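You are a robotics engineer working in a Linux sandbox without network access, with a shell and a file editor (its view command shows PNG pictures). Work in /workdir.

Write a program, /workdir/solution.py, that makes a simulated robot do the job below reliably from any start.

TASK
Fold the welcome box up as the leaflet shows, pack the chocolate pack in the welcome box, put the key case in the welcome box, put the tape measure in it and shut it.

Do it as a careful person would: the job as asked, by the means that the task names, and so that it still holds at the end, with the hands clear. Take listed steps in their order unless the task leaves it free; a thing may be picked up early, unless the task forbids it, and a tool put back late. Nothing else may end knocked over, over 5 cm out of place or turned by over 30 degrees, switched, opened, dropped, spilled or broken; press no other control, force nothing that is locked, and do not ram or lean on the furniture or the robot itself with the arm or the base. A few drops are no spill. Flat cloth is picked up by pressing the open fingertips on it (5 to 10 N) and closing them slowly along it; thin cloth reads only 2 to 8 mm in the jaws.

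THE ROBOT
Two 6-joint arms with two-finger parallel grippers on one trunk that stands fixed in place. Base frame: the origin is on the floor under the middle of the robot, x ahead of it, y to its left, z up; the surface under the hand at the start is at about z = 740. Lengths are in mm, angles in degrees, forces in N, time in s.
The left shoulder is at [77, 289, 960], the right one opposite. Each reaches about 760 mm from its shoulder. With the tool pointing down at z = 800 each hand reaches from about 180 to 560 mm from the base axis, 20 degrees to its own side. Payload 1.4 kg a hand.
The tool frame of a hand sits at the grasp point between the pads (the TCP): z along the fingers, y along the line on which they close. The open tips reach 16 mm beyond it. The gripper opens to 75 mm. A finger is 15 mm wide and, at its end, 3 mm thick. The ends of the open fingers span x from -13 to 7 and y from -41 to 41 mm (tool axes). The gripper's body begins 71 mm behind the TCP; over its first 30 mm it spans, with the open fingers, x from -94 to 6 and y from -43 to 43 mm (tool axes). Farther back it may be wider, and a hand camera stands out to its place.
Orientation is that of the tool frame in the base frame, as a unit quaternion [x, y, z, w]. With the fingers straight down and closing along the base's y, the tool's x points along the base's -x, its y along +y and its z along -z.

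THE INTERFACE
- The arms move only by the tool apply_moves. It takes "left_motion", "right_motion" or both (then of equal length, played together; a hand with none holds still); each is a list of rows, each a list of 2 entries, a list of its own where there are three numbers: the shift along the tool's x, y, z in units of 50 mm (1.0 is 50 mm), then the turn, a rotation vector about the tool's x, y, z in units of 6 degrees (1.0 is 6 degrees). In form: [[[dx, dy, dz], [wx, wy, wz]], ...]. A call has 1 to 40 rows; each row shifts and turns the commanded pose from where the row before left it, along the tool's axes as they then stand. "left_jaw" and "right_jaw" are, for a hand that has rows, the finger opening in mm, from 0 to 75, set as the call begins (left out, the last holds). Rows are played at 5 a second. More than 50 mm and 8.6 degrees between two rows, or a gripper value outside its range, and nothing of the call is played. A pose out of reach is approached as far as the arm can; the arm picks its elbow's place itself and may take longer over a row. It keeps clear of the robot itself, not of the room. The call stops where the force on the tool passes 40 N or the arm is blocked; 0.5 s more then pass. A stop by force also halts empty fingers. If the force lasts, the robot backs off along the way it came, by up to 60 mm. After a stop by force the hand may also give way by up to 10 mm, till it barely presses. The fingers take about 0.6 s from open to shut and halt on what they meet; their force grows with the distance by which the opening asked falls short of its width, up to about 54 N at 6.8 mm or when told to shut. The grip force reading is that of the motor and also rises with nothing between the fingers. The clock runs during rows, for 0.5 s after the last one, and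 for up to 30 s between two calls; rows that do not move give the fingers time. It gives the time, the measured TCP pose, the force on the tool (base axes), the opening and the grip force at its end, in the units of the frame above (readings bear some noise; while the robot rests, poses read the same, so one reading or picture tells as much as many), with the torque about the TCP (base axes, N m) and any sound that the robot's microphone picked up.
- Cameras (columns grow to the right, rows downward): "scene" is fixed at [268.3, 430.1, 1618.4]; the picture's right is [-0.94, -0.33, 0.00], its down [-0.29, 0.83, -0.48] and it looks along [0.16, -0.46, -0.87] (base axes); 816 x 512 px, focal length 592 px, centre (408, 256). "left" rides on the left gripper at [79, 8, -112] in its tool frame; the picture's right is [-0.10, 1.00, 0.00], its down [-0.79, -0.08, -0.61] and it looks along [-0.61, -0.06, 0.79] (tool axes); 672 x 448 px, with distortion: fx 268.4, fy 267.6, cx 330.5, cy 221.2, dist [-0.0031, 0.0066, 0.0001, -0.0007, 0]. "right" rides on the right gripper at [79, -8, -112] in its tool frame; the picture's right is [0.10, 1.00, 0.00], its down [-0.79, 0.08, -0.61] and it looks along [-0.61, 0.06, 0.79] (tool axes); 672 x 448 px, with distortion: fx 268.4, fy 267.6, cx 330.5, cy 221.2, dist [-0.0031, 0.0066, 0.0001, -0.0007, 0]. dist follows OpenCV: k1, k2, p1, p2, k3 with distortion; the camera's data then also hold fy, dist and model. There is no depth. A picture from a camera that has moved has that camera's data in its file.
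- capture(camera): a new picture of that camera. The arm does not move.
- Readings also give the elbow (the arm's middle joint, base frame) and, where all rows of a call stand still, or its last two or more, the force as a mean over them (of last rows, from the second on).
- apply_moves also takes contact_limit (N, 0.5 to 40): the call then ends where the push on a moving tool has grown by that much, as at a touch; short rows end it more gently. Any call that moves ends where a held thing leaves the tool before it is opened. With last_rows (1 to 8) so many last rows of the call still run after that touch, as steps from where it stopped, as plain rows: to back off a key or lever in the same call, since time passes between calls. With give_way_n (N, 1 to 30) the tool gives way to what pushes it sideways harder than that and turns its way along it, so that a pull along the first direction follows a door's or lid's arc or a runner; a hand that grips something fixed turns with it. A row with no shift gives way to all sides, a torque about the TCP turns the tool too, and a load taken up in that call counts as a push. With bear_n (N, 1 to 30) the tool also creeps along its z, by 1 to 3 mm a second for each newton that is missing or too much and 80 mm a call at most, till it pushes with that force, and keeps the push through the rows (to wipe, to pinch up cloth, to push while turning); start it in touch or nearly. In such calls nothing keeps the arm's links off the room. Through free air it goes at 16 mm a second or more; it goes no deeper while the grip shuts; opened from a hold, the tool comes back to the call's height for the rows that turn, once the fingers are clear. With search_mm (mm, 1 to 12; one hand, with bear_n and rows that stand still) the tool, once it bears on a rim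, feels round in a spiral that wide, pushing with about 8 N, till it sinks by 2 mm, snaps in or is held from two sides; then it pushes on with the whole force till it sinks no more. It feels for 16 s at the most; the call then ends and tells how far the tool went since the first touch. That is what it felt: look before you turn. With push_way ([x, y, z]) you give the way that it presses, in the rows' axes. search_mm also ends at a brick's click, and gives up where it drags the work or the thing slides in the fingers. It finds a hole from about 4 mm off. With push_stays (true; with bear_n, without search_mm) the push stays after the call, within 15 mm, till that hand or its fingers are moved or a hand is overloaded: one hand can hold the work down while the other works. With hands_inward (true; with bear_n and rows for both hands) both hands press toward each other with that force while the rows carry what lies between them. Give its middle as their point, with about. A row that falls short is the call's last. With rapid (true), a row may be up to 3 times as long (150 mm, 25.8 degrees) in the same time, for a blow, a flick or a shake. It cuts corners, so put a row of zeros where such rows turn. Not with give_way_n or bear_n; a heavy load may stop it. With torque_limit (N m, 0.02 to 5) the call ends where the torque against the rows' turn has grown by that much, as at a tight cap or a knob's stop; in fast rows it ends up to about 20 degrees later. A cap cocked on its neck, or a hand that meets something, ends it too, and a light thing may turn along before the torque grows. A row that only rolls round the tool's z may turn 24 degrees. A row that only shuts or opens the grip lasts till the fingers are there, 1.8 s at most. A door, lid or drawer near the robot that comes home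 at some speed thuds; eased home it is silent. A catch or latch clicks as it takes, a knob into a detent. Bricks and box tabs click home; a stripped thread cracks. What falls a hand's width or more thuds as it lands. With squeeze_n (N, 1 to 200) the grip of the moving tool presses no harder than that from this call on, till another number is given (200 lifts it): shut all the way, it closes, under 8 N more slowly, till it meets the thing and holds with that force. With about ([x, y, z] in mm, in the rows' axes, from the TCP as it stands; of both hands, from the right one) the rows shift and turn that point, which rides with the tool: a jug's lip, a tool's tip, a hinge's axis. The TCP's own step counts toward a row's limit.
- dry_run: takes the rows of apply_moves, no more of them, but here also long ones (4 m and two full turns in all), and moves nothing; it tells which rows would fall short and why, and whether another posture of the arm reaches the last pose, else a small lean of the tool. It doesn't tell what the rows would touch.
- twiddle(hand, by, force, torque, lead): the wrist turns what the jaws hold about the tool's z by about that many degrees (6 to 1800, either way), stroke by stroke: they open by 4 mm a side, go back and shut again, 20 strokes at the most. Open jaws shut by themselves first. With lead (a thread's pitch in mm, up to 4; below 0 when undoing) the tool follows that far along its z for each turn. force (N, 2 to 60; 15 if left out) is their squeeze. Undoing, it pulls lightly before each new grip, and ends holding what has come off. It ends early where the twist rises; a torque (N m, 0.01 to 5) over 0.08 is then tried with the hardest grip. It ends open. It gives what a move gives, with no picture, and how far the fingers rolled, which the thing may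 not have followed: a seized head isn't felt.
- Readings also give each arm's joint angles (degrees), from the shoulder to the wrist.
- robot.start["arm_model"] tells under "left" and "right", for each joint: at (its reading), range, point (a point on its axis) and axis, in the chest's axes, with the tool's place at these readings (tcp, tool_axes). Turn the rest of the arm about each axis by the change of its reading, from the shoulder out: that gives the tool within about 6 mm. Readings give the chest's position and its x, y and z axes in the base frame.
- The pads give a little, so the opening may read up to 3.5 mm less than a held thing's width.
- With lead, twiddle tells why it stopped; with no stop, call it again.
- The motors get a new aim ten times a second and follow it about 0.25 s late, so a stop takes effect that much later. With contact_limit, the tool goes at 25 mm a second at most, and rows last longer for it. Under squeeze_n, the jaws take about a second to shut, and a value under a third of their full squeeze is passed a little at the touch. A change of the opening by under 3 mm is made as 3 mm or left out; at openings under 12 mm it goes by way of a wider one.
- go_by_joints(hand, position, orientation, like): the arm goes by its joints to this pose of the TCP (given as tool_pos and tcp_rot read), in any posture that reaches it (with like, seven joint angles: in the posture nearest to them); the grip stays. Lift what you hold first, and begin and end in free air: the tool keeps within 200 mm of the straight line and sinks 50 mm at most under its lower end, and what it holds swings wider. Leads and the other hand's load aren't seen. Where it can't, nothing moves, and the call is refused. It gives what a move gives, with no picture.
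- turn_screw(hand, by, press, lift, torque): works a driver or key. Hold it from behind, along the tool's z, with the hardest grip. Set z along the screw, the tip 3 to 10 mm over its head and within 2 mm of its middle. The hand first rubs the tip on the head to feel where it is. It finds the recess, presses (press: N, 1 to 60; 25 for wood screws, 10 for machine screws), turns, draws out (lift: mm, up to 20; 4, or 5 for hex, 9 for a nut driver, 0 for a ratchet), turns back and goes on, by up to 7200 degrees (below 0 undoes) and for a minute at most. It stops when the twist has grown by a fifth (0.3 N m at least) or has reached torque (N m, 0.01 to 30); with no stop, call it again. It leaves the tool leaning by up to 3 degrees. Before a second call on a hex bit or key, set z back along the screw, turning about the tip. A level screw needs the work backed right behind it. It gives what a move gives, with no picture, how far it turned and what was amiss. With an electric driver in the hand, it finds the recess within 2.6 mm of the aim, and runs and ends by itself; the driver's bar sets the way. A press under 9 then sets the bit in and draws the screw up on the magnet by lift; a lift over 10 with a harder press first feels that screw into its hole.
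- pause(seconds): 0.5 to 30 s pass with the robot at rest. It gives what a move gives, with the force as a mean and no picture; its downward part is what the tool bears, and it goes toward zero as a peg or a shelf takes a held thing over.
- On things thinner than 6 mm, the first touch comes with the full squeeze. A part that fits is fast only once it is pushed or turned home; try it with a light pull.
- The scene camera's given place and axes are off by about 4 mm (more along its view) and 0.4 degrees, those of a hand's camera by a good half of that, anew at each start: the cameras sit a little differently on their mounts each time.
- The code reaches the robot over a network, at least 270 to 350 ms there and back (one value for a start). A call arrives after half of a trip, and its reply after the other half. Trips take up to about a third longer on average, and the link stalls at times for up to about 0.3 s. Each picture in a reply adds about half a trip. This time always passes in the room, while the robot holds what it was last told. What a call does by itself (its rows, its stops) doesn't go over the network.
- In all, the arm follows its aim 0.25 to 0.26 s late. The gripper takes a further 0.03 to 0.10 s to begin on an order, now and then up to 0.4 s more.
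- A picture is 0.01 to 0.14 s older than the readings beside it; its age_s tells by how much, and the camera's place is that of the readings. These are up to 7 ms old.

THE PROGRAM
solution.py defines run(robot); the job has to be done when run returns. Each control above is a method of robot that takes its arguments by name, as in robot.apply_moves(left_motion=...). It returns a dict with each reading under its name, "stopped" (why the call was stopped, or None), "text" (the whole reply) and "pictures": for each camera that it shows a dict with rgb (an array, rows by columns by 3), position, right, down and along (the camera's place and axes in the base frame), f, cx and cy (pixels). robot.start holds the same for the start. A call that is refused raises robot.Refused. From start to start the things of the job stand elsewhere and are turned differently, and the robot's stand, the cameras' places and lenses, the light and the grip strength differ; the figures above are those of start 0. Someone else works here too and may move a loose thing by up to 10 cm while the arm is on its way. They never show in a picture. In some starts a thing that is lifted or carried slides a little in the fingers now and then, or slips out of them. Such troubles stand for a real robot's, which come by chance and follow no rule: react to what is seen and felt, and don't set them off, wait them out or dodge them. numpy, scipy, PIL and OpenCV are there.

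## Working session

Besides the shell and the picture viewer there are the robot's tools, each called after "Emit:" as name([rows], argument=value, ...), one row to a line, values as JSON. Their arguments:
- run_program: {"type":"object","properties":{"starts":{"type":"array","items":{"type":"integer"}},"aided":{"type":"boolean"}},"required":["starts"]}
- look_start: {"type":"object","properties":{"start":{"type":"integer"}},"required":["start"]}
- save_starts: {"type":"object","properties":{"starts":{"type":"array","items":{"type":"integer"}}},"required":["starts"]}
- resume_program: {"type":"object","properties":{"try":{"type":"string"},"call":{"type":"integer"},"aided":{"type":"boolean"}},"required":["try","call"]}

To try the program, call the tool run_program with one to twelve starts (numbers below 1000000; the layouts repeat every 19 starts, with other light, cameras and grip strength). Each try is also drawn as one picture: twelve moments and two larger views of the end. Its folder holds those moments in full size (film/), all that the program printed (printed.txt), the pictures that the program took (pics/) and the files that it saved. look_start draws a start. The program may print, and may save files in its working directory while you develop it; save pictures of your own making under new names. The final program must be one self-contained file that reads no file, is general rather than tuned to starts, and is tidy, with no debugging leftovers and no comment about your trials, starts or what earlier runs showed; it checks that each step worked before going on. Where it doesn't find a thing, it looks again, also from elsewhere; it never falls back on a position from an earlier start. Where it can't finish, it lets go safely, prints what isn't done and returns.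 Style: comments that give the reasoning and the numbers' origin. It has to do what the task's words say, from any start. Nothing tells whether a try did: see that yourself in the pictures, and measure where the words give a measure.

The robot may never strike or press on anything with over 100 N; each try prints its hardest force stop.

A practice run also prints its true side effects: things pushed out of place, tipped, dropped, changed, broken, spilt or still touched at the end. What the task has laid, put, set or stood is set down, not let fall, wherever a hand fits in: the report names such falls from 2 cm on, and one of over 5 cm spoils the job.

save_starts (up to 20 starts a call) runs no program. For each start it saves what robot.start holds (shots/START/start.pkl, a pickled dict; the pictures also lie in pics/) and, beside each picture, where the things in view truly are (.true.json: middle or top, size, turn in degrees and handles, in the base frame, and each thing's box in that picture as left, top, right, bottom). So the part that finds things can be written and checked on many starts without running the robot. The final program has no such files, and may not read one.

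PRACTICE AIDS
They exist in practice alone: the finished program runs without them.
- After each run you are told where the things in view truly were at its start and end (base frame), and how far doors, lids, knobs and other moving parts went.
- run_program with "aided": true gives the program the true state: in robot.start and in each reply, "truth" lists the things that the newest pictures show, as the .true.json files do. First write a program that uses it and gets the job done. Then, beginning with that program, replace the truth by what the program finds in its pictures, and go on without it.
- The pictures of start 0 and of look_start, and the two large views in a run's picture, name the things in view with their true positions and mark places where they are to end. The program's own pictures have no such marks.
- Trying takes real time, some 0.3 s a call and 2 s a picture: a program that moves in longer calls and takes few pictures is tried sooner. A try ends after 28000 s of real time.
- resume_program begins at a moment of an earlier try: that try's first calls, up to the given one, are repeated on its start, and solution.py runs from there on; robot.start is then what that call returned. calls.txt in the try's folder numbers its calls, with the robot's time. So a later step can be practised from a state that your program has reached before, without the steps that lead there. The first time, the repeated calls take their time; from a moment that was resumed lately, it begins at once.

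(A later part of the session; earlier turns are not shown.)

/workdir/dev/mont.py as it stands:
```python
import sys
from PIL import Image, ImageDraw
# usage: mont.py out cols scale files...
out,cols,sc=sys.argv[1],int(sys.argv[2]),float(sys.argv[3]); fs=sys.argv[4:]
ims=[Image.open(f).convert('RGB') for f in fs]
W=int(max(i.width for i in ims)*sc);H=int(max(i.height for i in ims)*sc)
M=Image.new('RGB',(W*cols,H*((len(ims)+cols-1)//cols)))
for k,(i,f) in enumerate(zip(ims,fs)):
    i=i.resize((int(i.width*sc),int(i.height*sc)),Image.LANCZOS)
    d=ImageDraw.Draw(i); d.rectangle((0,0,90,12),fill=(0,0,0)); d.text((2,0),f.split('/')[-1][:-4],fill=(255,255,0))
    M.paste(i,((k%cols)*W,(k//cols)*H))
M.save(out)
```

View /tmp/a.png

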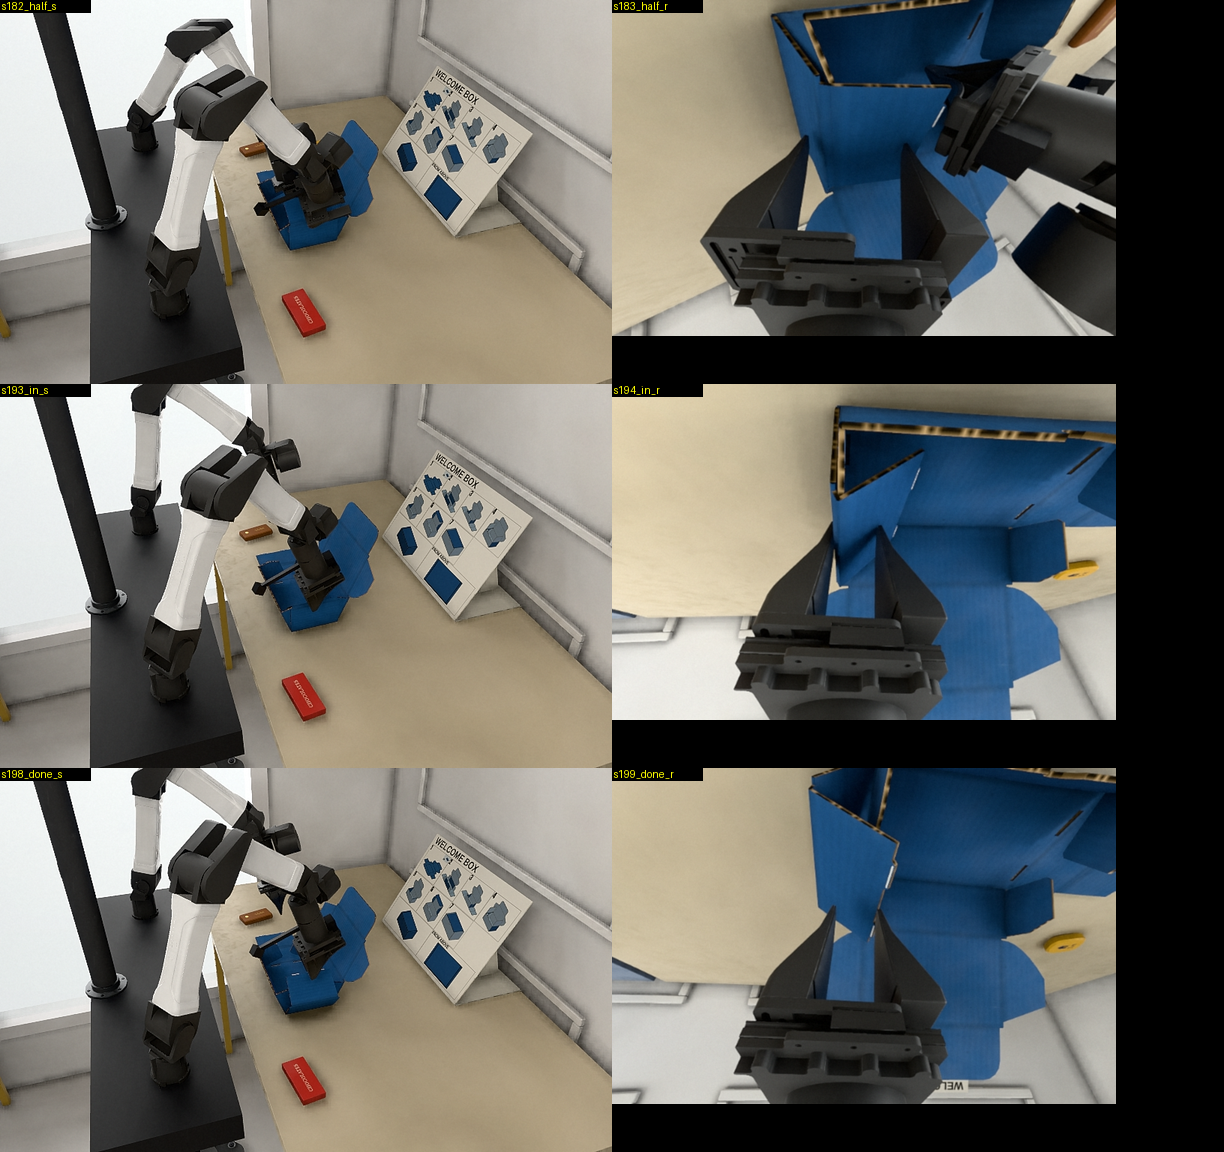

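```bash
cd /workdir; ls; ls dev dev/p; wc -l dev/p/* dev/*.py; cat dev/build.sh; cat dev/last.sh
```

```text
__pycache__
dev
pics
runs
shots
solution.py
start0
dev:
arc.py
build.sh
clear.py
dbg.py
dry.py
e1.py
e10.py
e11.py
e12.py
e13.py
e14.py
e15.py
e2.py
e3.py
e4.py
e5.py
e6.py
e7.py
e8.py
e9.py
kin.py
last.sh
lib0.py
mont.py
p
rect.py
t1.py
t10.py
t11.py
t12.py
t13.py
t14.py
t15.py
t2.py
t3.py
t4.py
t5.py
t6.py
t7.py
t8.py
t9.py
vis0.py

dev/p:
10_geom.py
20_arm.py
30_blank.py
40_vision.py
45_fingers.py
50_rig.py
60_survey.py
70_slide.py
75_across.py
   88 dev/p/10_geom.py
  116 dev/p/20_arm.py
   72 dev/p/30_blank.py
  126 dev/p/40_vision.py
   29 dev/p/45_fingers.py
  197 dev/p/50_rig.py
   48 dev/p/60_survey.py
   51 dev/p/70_slide.py
   14 dev/p/75_across.py
   63 dev/arc.py
   64 dev/clear.py
   59 dev/dbg.py
   31 dev/dry.py
   19 dev/e1.py
   16 dev/e10.py
   46 dev/e11.py
   39 dev/e12.py
   42 dev/e13.py
   48 dev/e14.py
   66 dev/e15.py
   19 dev/e2.py
   28 dev/e3.py
    9 dev/e4.py
   25 dev/e5.py
   16 dev/e6.py
    6 dev/e7.py
   17 dev/e8.py
   28 dev/e9.py
   26 dev/kin.py
   35 dev/lib0.py
   12 dev/mont.py
   21 dev/rect.py
   12 dev/t1.py
   11 dev/t10.py
   10 dev/t11.py
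   30 dev/t12.py
   16 dev/t13.py
   16 dev/t14.py
   15 dev/t15.py
   10 dev/t2.py
   19 dev/t3.py
   17 dev/t4.py
   23 dev/t5.py
   18 dev/t6.py
    7 dev/t7.py
   20 dev/t8.py
   12 dev/t9.py
   42 dev/vis0.py
 1754 total
#!/bin/bash
# build.sh experiment.py [checkpoint.pkl]
cd /workdir
cat dev/p/*.py dev/dbg.py $1 > solution.py
if [ -n "$2" ]; then echo "CKPT='$(base64 -w0 $2)'" >> solution.py; python3 -c "import pickle;print('resume at call',pickle.load(open('$2','rb'))['n'])"; fi
python3 -m py_compile solution.py
#!/bin/bash
# last.sh [cols scale [pattern]] : log and pictures of the newest run
cd /workdir; d=$(ls -td runs/*/ | head -1); echo $d $(date +%H:%M)
grep -v "^\(left\|right\) [0-9]" $d/log.txt | cut -c1-220; tail -n 5 $d/printed.txt
f=$(ls $d/s[0-9]*${3}*.png 2>/dev/null); [ -n "$f" ] && python3 dev/mont.py /tmp/a.png ${1:-3} ${2:-0.7} $f
```

```bash
cd /workdir; cat dev/p/10_geom.py dev/p/20_arm.py dev/p/30_blank.py
```

```text
import cv2
import numpy as np
from scipy import ndimage
from scipy.optimize import least_squares
from scipy.spatial.transform import Rotation

HANDS = ("left", "right")
SIDE = {"left": 1, "right": -1}
OTHER = {"left": "right", "right": "left"}
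TABLE = 740.0   # height of the table; the calibration ties both arms to this plane
CARD = 2.7      # thickness of the card
TIP = np.array([-0.5, 0.0, 15.5])   # the middle of the shut fingertips' end, in the tool frame
UP = np.array([0.0, 0.0, 1.0])


class GiveUp(Exception):
    """A step could not be done; the text says what is left undone."""


# ---------------------------------------------------------------- poses as 4 x 4 matrices

def pose(position=(0, 0, 0), rotation=None):
    T = np.eye(4)
    T[:3, 3] = position
    if rotation is not None:
        T[:3, :3] = rotation
    return T


def turn(vector):
    """The rotation matrix of a rotation vector in degrees."""
    v = np.radians(np.asarray(vector, float))
    angle = np.sqrt(v @ v)
    if angle < 1e-12:
        return np.eye(3)
    x, y, z = v / angle
    K = np.array([[0, -z, y], [z, 0, -x], [-y, x, 0]])
    return np.eye(3) + np.sin(angle) * K + (1 - np.cos(angle)) * K @ K


def turn_of(R):
    """The rotation vector, in degrees, of a rotation matrix."""
    return np.degrees(cv2.Rodrigues(np.ascontiguousarray(R))[0].ravel()) if np.trace(R) < 2.9 else \
        np.degrees(np.array([R[2, 1] - R[1, 2], R[0, 2] - R[2, 0], R[1, 0] - R[0, 1]]) * (9 - np.trace(R)) / 12)


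def inv(T):
    return pose(-T[:3, :3].T @ T[:3, 3], T[:3, :3].T)


def carry(T, points):
    return np.asarray(points, float) @ T[:3, :3].T + T[:3, 3]


def small(six):
    """A pose from three shifts and a rotation vector."""
    return pose(six[:3], turn(six[3:]))


def gap(A, B):
    """B as seen from A, as three shifts and a rotation vector."""
    D = inv(A) @ B
    return np.r_[D[:3, 3], turn_of(D[:3, :3])]


def between(A, B, t):
    return A @ small(t * gap(A, B))


def unit(v):
    v = np.asarray(v, float)
    return v / np.linalg.norm(v)


def sind(angle):
    return np.sin(np.radians(angle))


def cosd(angle):
    return np.cos(np.radians(angle))


DOWN = np.diag([-1.0, 1.0, -1.0])


def attitude(yaw=0.0, pitch=0.0, roll=0.0):
    """A hand that faces `yaw`, its fingers swung from straight down by `pitch` to its front and `roll` to its left."""
    return turn([0, 0, yaw]) @ turn([roll, 0, 0]) @ turn([0, -pitch, 0]) @ DOWN


# ---------------------------------------------------------------- the arms and their hidden errors

JOINTS = [0, 1, 3, 4, 5, 6]     # the third of the seven listed joints is a fixed dummy
# What a joint lags behind its aim through friction (degrees), as measured in free moves.
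JOINT_LAG = np.array([0.08, 0.40, 0.40, 0.28, 0.24, 0.22])
# How far a joint gives per N m (degrees); the readings' torque against the lag shows 80 and 10 N m per radian.
JOINT_GIVE = np.degrees(1 / np.array([80, 80, 80, 10, 10, 10]))
# Spread of an arm's hidden errors: joint zeros, mount of the arm, mount of the hand, sag per N m.
ARM_SPREAD = np.r_[[1.2, 2.5, 2.5, 2.5, 1.5, 2.5], [5] * 3, [0.7] * 3, [2] * 3, [0.5] * 3, [0.01, 0.15, 0.2, 0.6, 0.6, 0.6]]
ARM_STATES = len(ARM_SPREAD)


class Arm:
    """Kinematics of one arm. `errors` turn what the motors read into where the hand truly is."""

    def __init__(self, model, chest):
        self.zero = np.array(model["at"])[JOINTS]
        self.limits = np.array(model["range"])[JOINTS]
        self.points = carry(chest, np.array(model["point"])[JOINTS])
        self.axes = np.array([unit(chest[:3, :3] @ a) for a in np.array(model["axis"])[JOINTS]])
        self.tool = chest @ pose(model["tcp"], Rotation.from_matrix(np.array(model["tool_axes"]).T).as_matrix())

    def forward(self, q):
        """The tool's pose and each joint's point and axis."""
        R, t, points, axes = np.eye(3), np.zeros(3), [], []
        for point, axis, angle in zip(self.points, self.axes, q - self.zero):
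            points.append(R @ point + t)
            axes.append(R @ axis)
            step = turn(axis * angle)
            t, R = t + R @ (point - step @ point), R @ step
        return pose(t, R) @ self.tool, np.array(points), np.array(axes)

    def inverse(self, T, q):
        """Joint angles for a pose, starting from q, and their distance from the nearest stop (below 0: out of reach)."""
        q = np.array(q, float)
        for _ in range(40):
            now, points, axes = self.forward(q)
            miss = np.r_[T[:3, 3] - now[:3, 3], 200 * np.radians(turn_of(T[:3, :3] @ now[:3, :3].T))]
            if miss @ miss < 4e-4:
                return q, min((q - self.limits[:, 0]).min(), (self.limits[:, 1] - q).min())
            J = np.vstack([np.cross(axes, now[:3, 3] - points).T, 200 * axes.T])
            step = np.degrees(np.linalg.solve(J.T @ J + 4 * np.eye(6), J.T @ miss))
            q += step * min(1, 20 / abs(step).max())
            q[5] = (q[5] + 180) % 360 - 180
        return q, -99.0

    def giving(self, q):
        """How far the command must lead each joint (degrees) per newton that the fingertips push along x, y and z."""
        T, points, axes = self.forward(q)
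        return JOINT_GIVE[:, None] * np.cross(axes, carry(T, TIP) - points) / 1000

    def weight(self, q):
        """Rough torque of the arm's own weight at each joint (N m), from guessed link masses."""
        T, p, axes = self.forward(q)
        masses = np.array([0, 1.4, 1.0, 0.45, 0.4, 0.7])
        middles = np.array([p[0], (p[1] + p[2]) / 2, (p[2] + p[3]) / 2, p[4], p[5], 0.8 * p[5] + 0.2 * T[:3, 3]])
        levers = np.array([masses[i:] @ (middles[i:] - p[i]) for i in range(6)])
        return (np.cross(levers, [0, 0, -9.81e-3]) * axes).sum(1)

    def mount(self, errors):
        return pose(self.points[0]) @ small(errors[6:12]) @ pose(-self.points[0])

    def true_pose(self, q, errors, weight=None):
        weight = self.weight(q) if weight is None else weight
        return self.mount(errors) @ self.forward(q + errors[:6] + errors[18:] * weight)[0] @ small(errors[12:18])

    def aim(self, T, q, errors):
        """The motor angles that truly bring the hand to T, and their distance from the stops."""
        bent, reach = self.inverse(inv(self.mount(errors)) @ T @ inv(small(errors[12:18])), q + errors[:6])
        q = bent - errors[:6]
        q = q - errors[18:] * self.weight(q)
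        return q, -99.0 if reach == -99.0 else min((q - self.limits[:, 0]).min(), (self.limits[:, 1] - q).min())


class Belief:
    """A Kalman filter over both arms' hidden errors, the scene camera's error and the box's place."""

    PART = {"left": slice(0, ARM_STATES), "right": slice(ARM_STATES, 2 * ARM_STATES),
            "scene": slice(2 * ARM_STATES, 2 * ARM_STATES + 6), "box": slice(2 * ARM_STATES + 6, 2 * ARM_STATES + 9)}

    def __init__(self):
        spread = np.r_[ARM_SPREAD, ARM_SPREAD, [4, 4, 6, 0.4, 0.4, 0.4], [30, 30, 10]]
        self.mean = np.zeros(len(spread))
        self.cov = np.diag(spread ** 2)

    def box(self, mean=None):
        """The box's frame: origin on the table under the middle of its floor, x to its back wall, y to its left."""
        x, y, yaw = (self.mean if mean is None else mean)[self.PART["box"]]
        return pose([x, y, TABLE], turn([0, 0, yaw]))

    def box_moved(self, shift, angle, to=None):
        """Forget the box's place by so many mm and degrees; `to` is where it is thought to be now."""
        part = self.PART["box"]
        self.cov[part, part] += np.diag([shift, shift, angle]) ** 2.0
        if to is not None:
            self.mean[part] = to

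    def linear(self, predict, parts):
        """A predicted pose and how it changes with the states of the named parts."""
        T = predict(self.mean)
        H = np.zeros((6, len(self.mean)))
        for part in parts:
            for i in range(self.PART[part].start, self.PART[part].stop):
                nudged = self.mean.copy()
                nudged[i] += 0.05
                H[:, i] = gap(T, predict(nudged)) / 0.05
        return T, H

    def learn(self, H, prior, change, posterior):
        """Take over a fit that moved a predicted pose by `change` and shrank its covariance to `posterior`."""
        gain = self.cov @ H.T @ np.linalg.inv(prior)
        self.mean = self.mean + gain @ change
        self.cov = self.cov - gain @ (prior - posterior) @ gain.T
        self.cov = (self.cov + self.cov.T) / 2


# ---------------------------------------------------------------- the box's panels

# Each panel of the blank: its parent, a point and the direction of its crease (turning about it folds the panel up),
# and its outline, all in the box's frame with the blank flat. Measured from rectified pictures and fitted to 0.3 mm.
# An outline point marked True begins a cut edge that shows against the table.
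def _left_panels():
    return {
        "front ear": ("front", (0, 100), (1, 0), [(-62.5, 100, False), (-62.5, 154.7, True), (-110, 154.7, True),
                                                  (-122.7, 131, True), (-125.9, 100, False)]),
        "back ear": ("back", (0, 100), (1, 0), [(125.9, 100, True), (122.7, 131, True), (110, 154.7, True),
                                                (62.5, 154.7, False), (62.5, 100, False)]),
        "outer": ("floor", (0, 103), (1, 0), [(60, 103, False), (60, 157, True), (60, 172.5, False), (-60, 172.5, True),
                                              (-60, 157, False), (-60, 103, False)]),
        "top": ("outer", (0, 172.5), (1, 0), [(56, 172.5, False), (56, 179.2, False), (-56, 179.2, False),
                                              (-56, 172.5, False)]),
        "inner": ("top", (0, 179.2), (1, 0), [(55.6, 179.2, True), (53, 245.5, True), (42, 245.5, False), (20, 245.5, True),
                                              (-20, 245.5, False), (-42, 245.5, True), (-53, 245.5, True),
                                              (-55.6, 179.2, False)]),
        "wing": ("lid", (0, 92.5), (1, 0), [(235.3, 92.5, True), (214.4, 152.1, True), (177.4, 152.1, True),
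                                            (166, 143.4, True), (155, 134.6, True), (140.2, 119, True), (132.5, 104, False),
                                            (131, 92.5, False)]),
    }


PANELS = {
    "floor": (None, None, None, [(59.3, -103, False), (59.3, 103, False), (-59.3, 103, False), (-59.3, -103, False)]),
    "front": ("floor", (-59.3, 0), (0, 1), [(-59.3, -100, False), (-59.3, 100, False), (-127.5, 100, True), (-127.5, 11, False),
                                            (-118, 5, False), (-118, -5, False), (-127.5, -11, True), (-127.5, -100, False)]),
    "back": ("floor", (59.3, 0), (0, -1), [(127.8, -100, False), (127.8, 100, False), (59.3, 100, False), (59.3, -100, False)]),
    "lid": ("back", (127.8, 0), (0, -1), [(241.5, -92.5, False), (241.5, 92.5, False), (127.8, 92.5, False),
                                          (127.8, -92.5, False)]),
    "tuck": ("lid", (241.5, 0), (0, -1), [(241.5, -87.6, True), (282.4, -87.6, True), (291, -86, True), (298, -81.4, True),
                                          (302.7, -74.4, True), (304.5, -66, True), (304.5, 66, True), (302.7, 74.4, True),
                                          (298, 81.4, True), (291, 86, True), (282.4, 87.6, True), (241.5, 87.6, False)]),
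}
for _name, (_parent, _point, _axis, _line) in _left_panels().items():
    _own = _parent in ("outer", "top")
    PANELS["left " + _name] = ("left " * _own + _parent, _point, _axis, _line)
    # Mirrored and run through backwards, so that every outline goes anticlockwise.
    PANELS["right " + _name] = ("right " * _own + _parent, (0, -_point[1]), (-1, 0),
                                [(x, -y, _line[i - 1][2]) for i, (x, y, _) in reversed(list(enumerate(_line)))])


def panel_poses(angles):
    """Where each panel lies in the box's frame when the creases stand at `angles` (degrees, 0 if not named)."""
    poses = {}
    for name, (parent, point, axis, _) in PANELS.items():
        if parent is None:
            poses[name] = np.eye(4)
        else:
            hinge = np.array([*point, CARD / 2])
            R = turn(np.array([*axis, 0.0]) * angles.get(name, 0.0))
            poses[name] = poses[parent] @ pose(hinge - R @ hinge, R)
    return poses


def edge_points(names, step=5.0, every=False):
    """Points on the panels' cut edges (on all edges with `every`), the outward direction at each and its panel."""
    points, outward, owners = [], [], []
    for name in names:
        line = PANELS[name][3]
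        for a, b in zip(line, line[1:] + line[:1]):
            if a[2] or every:
                along = np.array([b[0] - a[0], b[1] - a[1], 0.0])
                count = max(1, int(np.linalg.norm(along) / step))
                for t in (np.arange(count) + 0.5) / count:
                    points.append(np.array([a[0], a[1], CARD]) + t * along)
                    outward.append(unit([along[1], -along[0], 0]))
                    owners.append(name)
    return np.array(points), np.array(outward), np.array(owners)
```

```bash
cd /workdir; cat dev/p/50_rig.py dev/p/60_survey.py dev/p/70_slide.py dev/p/75_across.py
```

```text
# ---------------------------------------------------------------- moving the hands by their true poses

ROW_TIME = 0.2


def tip_at(point, rotation, on_tool=TIP):
    """The tool pose that puts a point of the tool on `point`."""
    return pose(np.asarray(point, float) - rotation @ on_tool, rotation)


class Rig:
    """Both arms and the cameras. Poses are true ones; the hidden errors and the joints' friction are made up for."""

    def __init__(self, robot):
        self.robot, self.reply = robot, robot.start
        axes = Rotation.from_matrix(np.array(self.reply["chest axes"]).T).as_matrix()
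        self.arms = {h: Arm(self.reply["arm_model"][h], pose(self.reply["chest position"], axes)) for h in HANDS}
        self.belief = Belief()
        self.camera = dict(CAMERA_MOUNT)
        self.wanted, self.lead, self.command, self.goal, self.push = {}, {}, {}, {}, {}
        for hand in HANDS:
            self.take_over(hand)

    def errors(self, hand, mean=None):
        return (self.belief.mean if mean is None else mean)[Belief.PART[hand]]

    def read_pose(self, hand):
        return pose(self.reply[hand + "_tool_pos"], Rotation.from_quat(self.reply[hand + "_tcp_rot"]).as_matrix())

    def joints(self, hand, read=None):
        """Motor angles, from the tool's pose because that reads finer than the angles do."""
        listed = np.array(self.reply[hand + "_joint angles"])[JOINTS]
        return self.arms[hand].inverse(self.read_pose(hand) if read is None else read, listed)[0]

    def where(self, hand):
        return self.arms[hand].true_pose(self.joints(hand), self.errors(hand))

    def force(self, hand):
        return np.array(self.reply[hand + "_force"], float)

    def width(self, hand):
        return self.reply[hand + "_grip_width"]

    def take_over(self, hand):
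        """Rows are steps from the commanded pose, which no reading tells: set it to where the hand is."""
        try:
            self.reply = self.robot.go_by_joints(hand=hand, position=list(self.reply[hand + "_tool_pos"]),
                                                 orientation=list(self.reply[hand + "_tcp_rot"]),
                                                 like=list(self.reply[hand + "_joint angles"]))
        except self.robot.Refused:
            pass
        self.rest(hand)

    def rest(self, hand):
        self.command[hand], self.wanted[hand] = self.read_pose(hand), self.joints(hand)
        self.lead[hand], self.goal[hand], self.push[hand] = np.zeros(6), self.where(hand), np.zeros(3)

    def tip(self, hand):
        return carry(self.where(hand), TIP)

    def load(self, hand):
        """The force that the fingertips put on what they touch, from how far the joints lag their command."""
        q = self.joints(hand)
        lag = self.arms[hand].inverse(self.command[hand], q)[0] - q - self.lead[hand]
        return np.linalg.lstsq(self.arms[hand].giving(q) / JOINT_LAG[:, None], lag / JOINT_LAG, rcond=None)[0]

    def reach(self, hand, poses):
        """The least distance of any joint from its stop over these poses (degrees; below 0: out of reach)."""
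        q, least = self.wanted[hand], np.inf
        for T in poses:
            q, room = self.arms[hand].aim(T, q, self.errors(hand))
            least = min(least, room)
            if room < 0:
                break
        return least

    def eased(self, hand, T, room=6.0):
        """The pose with its tips swung away from the shoulder just far enough to keep every joint `room` from its stop."""
        tip = carry(T, TIP)
        axis = unit(np.cross(tip - self.arms[hand].points[0], UP))
        for angle in range(0, 61, 4):
            swung = tip_at(tip, turn(angle * axis) @ T[:3, :3])
            if self.reach(hand, [swung]) > room:
                return swung
        return T

    def _row(self, hand, q):
        """The row that takes the command to motor angles q plus the lead that friction and the push need."""
        arm = self.arms[hand]
        aim = arm.forward(q + self.lead[hand] + arm.giving(q) @ self.push[hand])[0]
        step = gap(self.command[hand], aim)
        self.command[hand], self.wanted[hand] = aim, q
        return [(step[:3] / 50).tolist(), (step[3:] / 6).tolist()]

    def _send(self, rows, jaws, options):
        count = max(len(r) for r in rows.values())
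        for first in range(0, count, 40):
            call = {h + "_motion": r[first:first + 40] for h, r in rows.items()}
            call.update({h + "_jaw": float(w) for h, w in jaws.items()})
            self.reply = self.robot.apply_moves(**call, **options)
            if "out of reach" in self.reply["text"]:
                for hand in rows:
                    self.rest(hand)
                raise GiveUp("an arm fell short of its pose")
            if self.reply["stopped"]:
                for hand in rows:
                    self.rest(hand)
                return False
        return True

    def move(self, paths, speed=120.0, jaws=None, wait=0, push=None, **options):
        """Take each hand through its poses (lists of equal length, passed together) at `speed` mm/s.

        `push` gives the force that a hand's tips are to exert, for the last pose or for each; it lasts until it is changed.
        Gives False if the call was stopped."""
        jaws, push = jaws or {}, push or {}
        paths = {h: [self.goal[h]] + (list(p) if isinstance(p, list) else [p]) for h, p in paths.items()}
        legs = max([len(p) for p in paths.values()], default=2 if push else 0)
        paths.update({h: [self.goal[h]] * legs for h in push if h not in paths})
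        forces = {}
        for hand in paths:
            asked = np.array(push.get(hand, self.push[hand]), float)
            forces[hand] = np.linspace(self.push[hand], asked, legs) if asked.ndim == 1 else np.vstack([self.push[hand], asked])
        dense = {h: [] for h in paths}
        for leg in range(1, legs):
            gaps = np.array([gap(p[leg - 1], p[leg]) for p in paths.values()])
            shift, angle = np.linalg.norm(gaps[:, :3], axis=1).max(), np.linalg.norm(gaps[:, 3:], axis=1).max()
            rise = max(np.linalg.norm(f[leg] - f[leg - 1]) for f in forces.values())
            # A turn counts as 3 mm a degree. A row may turn 8.6 degrees at most, and each newton turns it by up to 1.5.
            count = int(np.ceil(max(max(shift, 3 * angle) / (speed * ROW_TIME), (angle + 1.5 * rise) / 6.5, 1e-6)))
            for hand, path in paths.items():
                f = forces[hand]
                dense[hand] += [(between(path[leg - 1], path[leg], t), f[leg - 1] + t * (f[leg] - f[leg - 1]))
                                for t in np.arange(1, count + 1) / count]
        angles = {}
        for hand, stations in dense.items():
            q, angles[hand] = self.wanted[hand], []
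            for T, _ in stations:
                q, room = self.arms[hand].aim(T, q, self.errors(hand))
                if room < 0.5:
                    raise GiveUp(f"the {hand} hand cannot reach {np.round(T[:3, 3])} (joints {np.round(q)})")
                angles[hand].append(q)
        rows = {}
        for hand, qs in angles.items():
            rows[hand] = []
            for q, (_, force) in zip(qs, dense[hand]):
                self.lead[hand] = np.clip(self.lead[hand] + 3 * (q - self.wanted[hand]), -JOINT_LAG, JOINT_LAG)
                self.push[hand] = force
                rows[hand].append(self._row(hand, q))
            self.goal[hand] = paths[hand][-1]
        still = [[0.0] * 3, [0.0] * 3]
        count = max([len(r) for r in rows.values()], default=0) + wait
        rows = {h: (rows.get(h, []) + [still] * count)[:count] for h in {*rows, *jaws}}
        return self._send(rows, jaws, options)

    def settle(self, *hands, within=0.8):
        """Nudge free hands until the readings put them on their goals."""
        for _ in range(3):
            off = [h for h in hands if np.linalg.norm(gap(self.goal[h], self.where(h))[:3]) > within]
            if not off:
                return
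            rows = {}
            for hand in off:
                q = self.arms[hand].aim(self.goal[hand], self.wanted[hand], self.errors(hand))[0]
                miss, lead = q - self.joints(hand), self.lead[hand]
                # A joint that must turn back first has to cross its friction band.
                back = (miss * lead < 0) & (abs(miss) > 0.08)
                self.lead[hand] = np.clip(np.where(back, 0.7 * np.sign(miss) * JOINT_LAG, lead + 0.8 * miss), -1.5, 1.5)
                rows[hand] = [self._row(hand, q)]
            self._send(rows, {}, {})

    def look(self, name):
        return Picture(name, self.robot.capture(camera=name)["pictures"][name])

    def viewpoint(self, picture):
        """A function from the filter's state to the true pose of the camera that took a picture."""
        if picture.name == "scene":
            return lambda mean: picture.given @ small(mean[Belief.PART["scene"]])
        hand, arm = picture.name, self.arms[picture.name]
        q = self.joints(hand, picture.given @ inv(CAMERA_MOUNT[hand]))
        weight = arm.weight(q)
        return lambda mean: arm.true_pose(q, self.errors(hand, mean), weight) @ self.camera[hand]

    def sight_blank(self, picture, panels=PANELS):
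        """Learn from the edges of panels that lie flat. Gives the number of edge points that fit."""
        camera = self.viewpoint(picture)
        T, H = self.belief.linear(lambda mean: inv(self.belief.box(mean)) @ camera(mean), [picture.name, "box"])
        # Play in the joints shifts a hand's camera by about 0.7 mm and 0.15 degrees from picture to picture.
        play = [0.01] * 6 if picture.name == "scene" else [0.7] * 3 + [0.15] * 3
        prior = H @ self.belief.cov @ H.T + np.diag(play) ** 2
        change, cov, count = fit_flat_edges(picture, T, prior, *edge_points(panels)[:2])
        if count >= 25:
            self.belief.learn(H, prior, change, cov)
        self.last_fit = change
        return count


# ---------------------------------------------------------------- finding the blank and calibrating on it

PARK = {h: tip_at([270, 400 * SIDE[h], 930], attitude(-20 * SIDE[h])) for h in HANDS}


def view_of(target, rotation, height):
    """The tool pose from which the hand's camera sees `target` above the fingers, the tips `height` over the table."""
    line = rotation @ unit([-0.33, 0, 0.95])
    lens = rotation @ (np.array([79.0, 0, -112]) - TIP)
    rise = TABLE + height + lens[2] - target[2]
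    return tip_at(np.asarray(target) + line * rise / line[2] - lens, rotation)


def calibrate(rig, hand):
    """Picture the blank from postures like those of the work, to learn this arm's hidden errors."""
    side = SIDE[hand]
    views = [((30, 20), 170, -45, 0, 0), ((20, 60), 110, -10, 0, -30), ((0, 60), 90, -95, 5, 0), ((-40, -40), 80, -60, 10, 25),
             ((60, -60), 90, -40, 25, -20), ((80, 80), 70, -20, 25, 0), ((-30, 130), 60, -70, -10, -15), ((0, 130), 70, 15, 5, -40)]
    for number, ((u, v), height, yaw, pitch, roll) in enumerate(views):
        target = carry(rig.belief.box(), [u, side * v, 0])
        for extra in (0, 10, 20, 30):
            T = view_of(target, attitude(side * yaw, pitch + extra, side * roll), height)
            if rig.reach(hand, [between(rig.goal[hand], T, t) for t in (0.3, 0.6, 1)]) > 5:
                break
        else:
            continue
        rig.move({hand: T}, 160, jaws={hand: 0 if number else 75}, wait=2)
        picture = rig.look(hand)
        if number == 0:
            shift = fit_fingers(picture)
            log(hand, 'camera shift', shift)
            if shift is not None:
                rig.camera[hand] = pose(shift) @ CAMERA_MOUNT[hand]
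        count = rig.sight_blank(picture)
        log(hand, number, extra, count, rig.last_fit, rig.belief.mean[-3:])
    rig.move({hand: PARK[hand]}, 180)


def survey(rig):
    rig.move(dict(PARK), 180)
    picture = rig.look("scene")
    place, worth = find_blank(picture, picture.given)
    rig.belief.box_moved(0, 0, place)
    log(place, worth, rig.sight_blank(picture), rig.belief.mean[-3:])
    for hand in HANDS:
        calibrate(rig, hand)


# ---------------------------------------------------------------- sliding the blank about

def place_of(B):
    return np.array([B[0, 3], B[1, 3], np.degrees(np.arctan2(B[1, 0], B[0, 0]))])


def box_at(place):
    return pose([place[0], place[1], TABLE], turn([0, 0, place[2]]))


def resting(point, rotation, opening=0.0):
    """The tool pose whose lowest fingertip corner is at the height of `point`, the tips' middle right above it."""
    T = tip_at(point, rotation)
    T[2, 3] += 5.5 * abs(rotation[2, 0]) + (3 + opening / 2) * abs(rotation[2, 1])
    return T


def needed_pitch(hand, point):
    """Straight down, a hand reaches 480 mm from its shoulder; leaning gains 4 mm a degree. This keeps 50 mm in hand."""
    return max(0.0, (np.hypot(point[0] - 60, point[1] - 300 * SIDE[hand]) - 430) / 4)


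def swing_blank(rig, goal):
    """Turn and shift the flat blank between two fingertips that stand in opposite corners of its outline."""
    start = place_of(rig.belief.box())
    way = np.sign(goal[2] - start[2])
    near = "left" if way > 0 else "right"

    def hands(place, inward, height):
        poses = {}
        for hand in HANDS:
            corner = np.array([way * (65.0 - 0.4 * inward), 159.0 - inward, 0]) * SIDE[hand]
            point = carry(box_at(place), corner + [0, 0, height])
            poses[hand] = resting(point, attitude(-60 * way if hand == near else 0, needed_pitch(hand, point)))
        return poses

    def through(*stations):
        return {h: [s[h] for s in stations] for h in HANDS}

    rig.move(through(hands(start, -12, 60), hands(start, -12, 8)), 160, jaws=dict.fromkeys(HANDS, 0))
    rig.move(through(hands(start, -12, -2), hands(start, 8, -2)), 40)
    state(rig,'in')
    rig.move(through(*[hands(start + t * (goal - start), 8, -2) for t in np.linspace(0, 1, 13)[1:]]), 90)
    tips = {h: carry(rig.where(h), TIP) for h in HANDS}
    line = tips["left"] - tips["right"]
    place = np.r_[(tips["left"] + tips["right"])[:2] / 2, np.degrees(np.arctan2(line[1], line[0]) - np.arctan2(159, way * 65))]
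    rig.belief.box_moved(4, 2, place)
    state(rig,'there')
    rig.move(through(hands(place, -10, 0), hands(place, -10, 50)), 100)


class Across:
    """The upright plane across a crease: w runs outward on the side of `hand`, z up."""
    def __init__(self, rig, hand, outward, along=0.0):
        B = rig.belief.box()
        self.out = B[:3, :3] @ np.array([*outward, 0.0])
        self.origin = B[:3, 3] + along * np.cross(self.out, UP) * SIDE[hand]
        self.yaw = np.degrees(np.arctan2(self.out[1], self.out[0])) - 90 * SIDE[hand]
        self.side = SIDE[hand]
    def at(self, w, z, elevation, pitch=0.0, outer=0.0):
        return tip_at(self.origin + w * self.out + z * UP, attitude(self.yaw, pitch, self.side * (elevation - 90)), TIP + [0, self.side * outer, 0])
    def force(self, w, z):
        return w * self.out + z * UP
```

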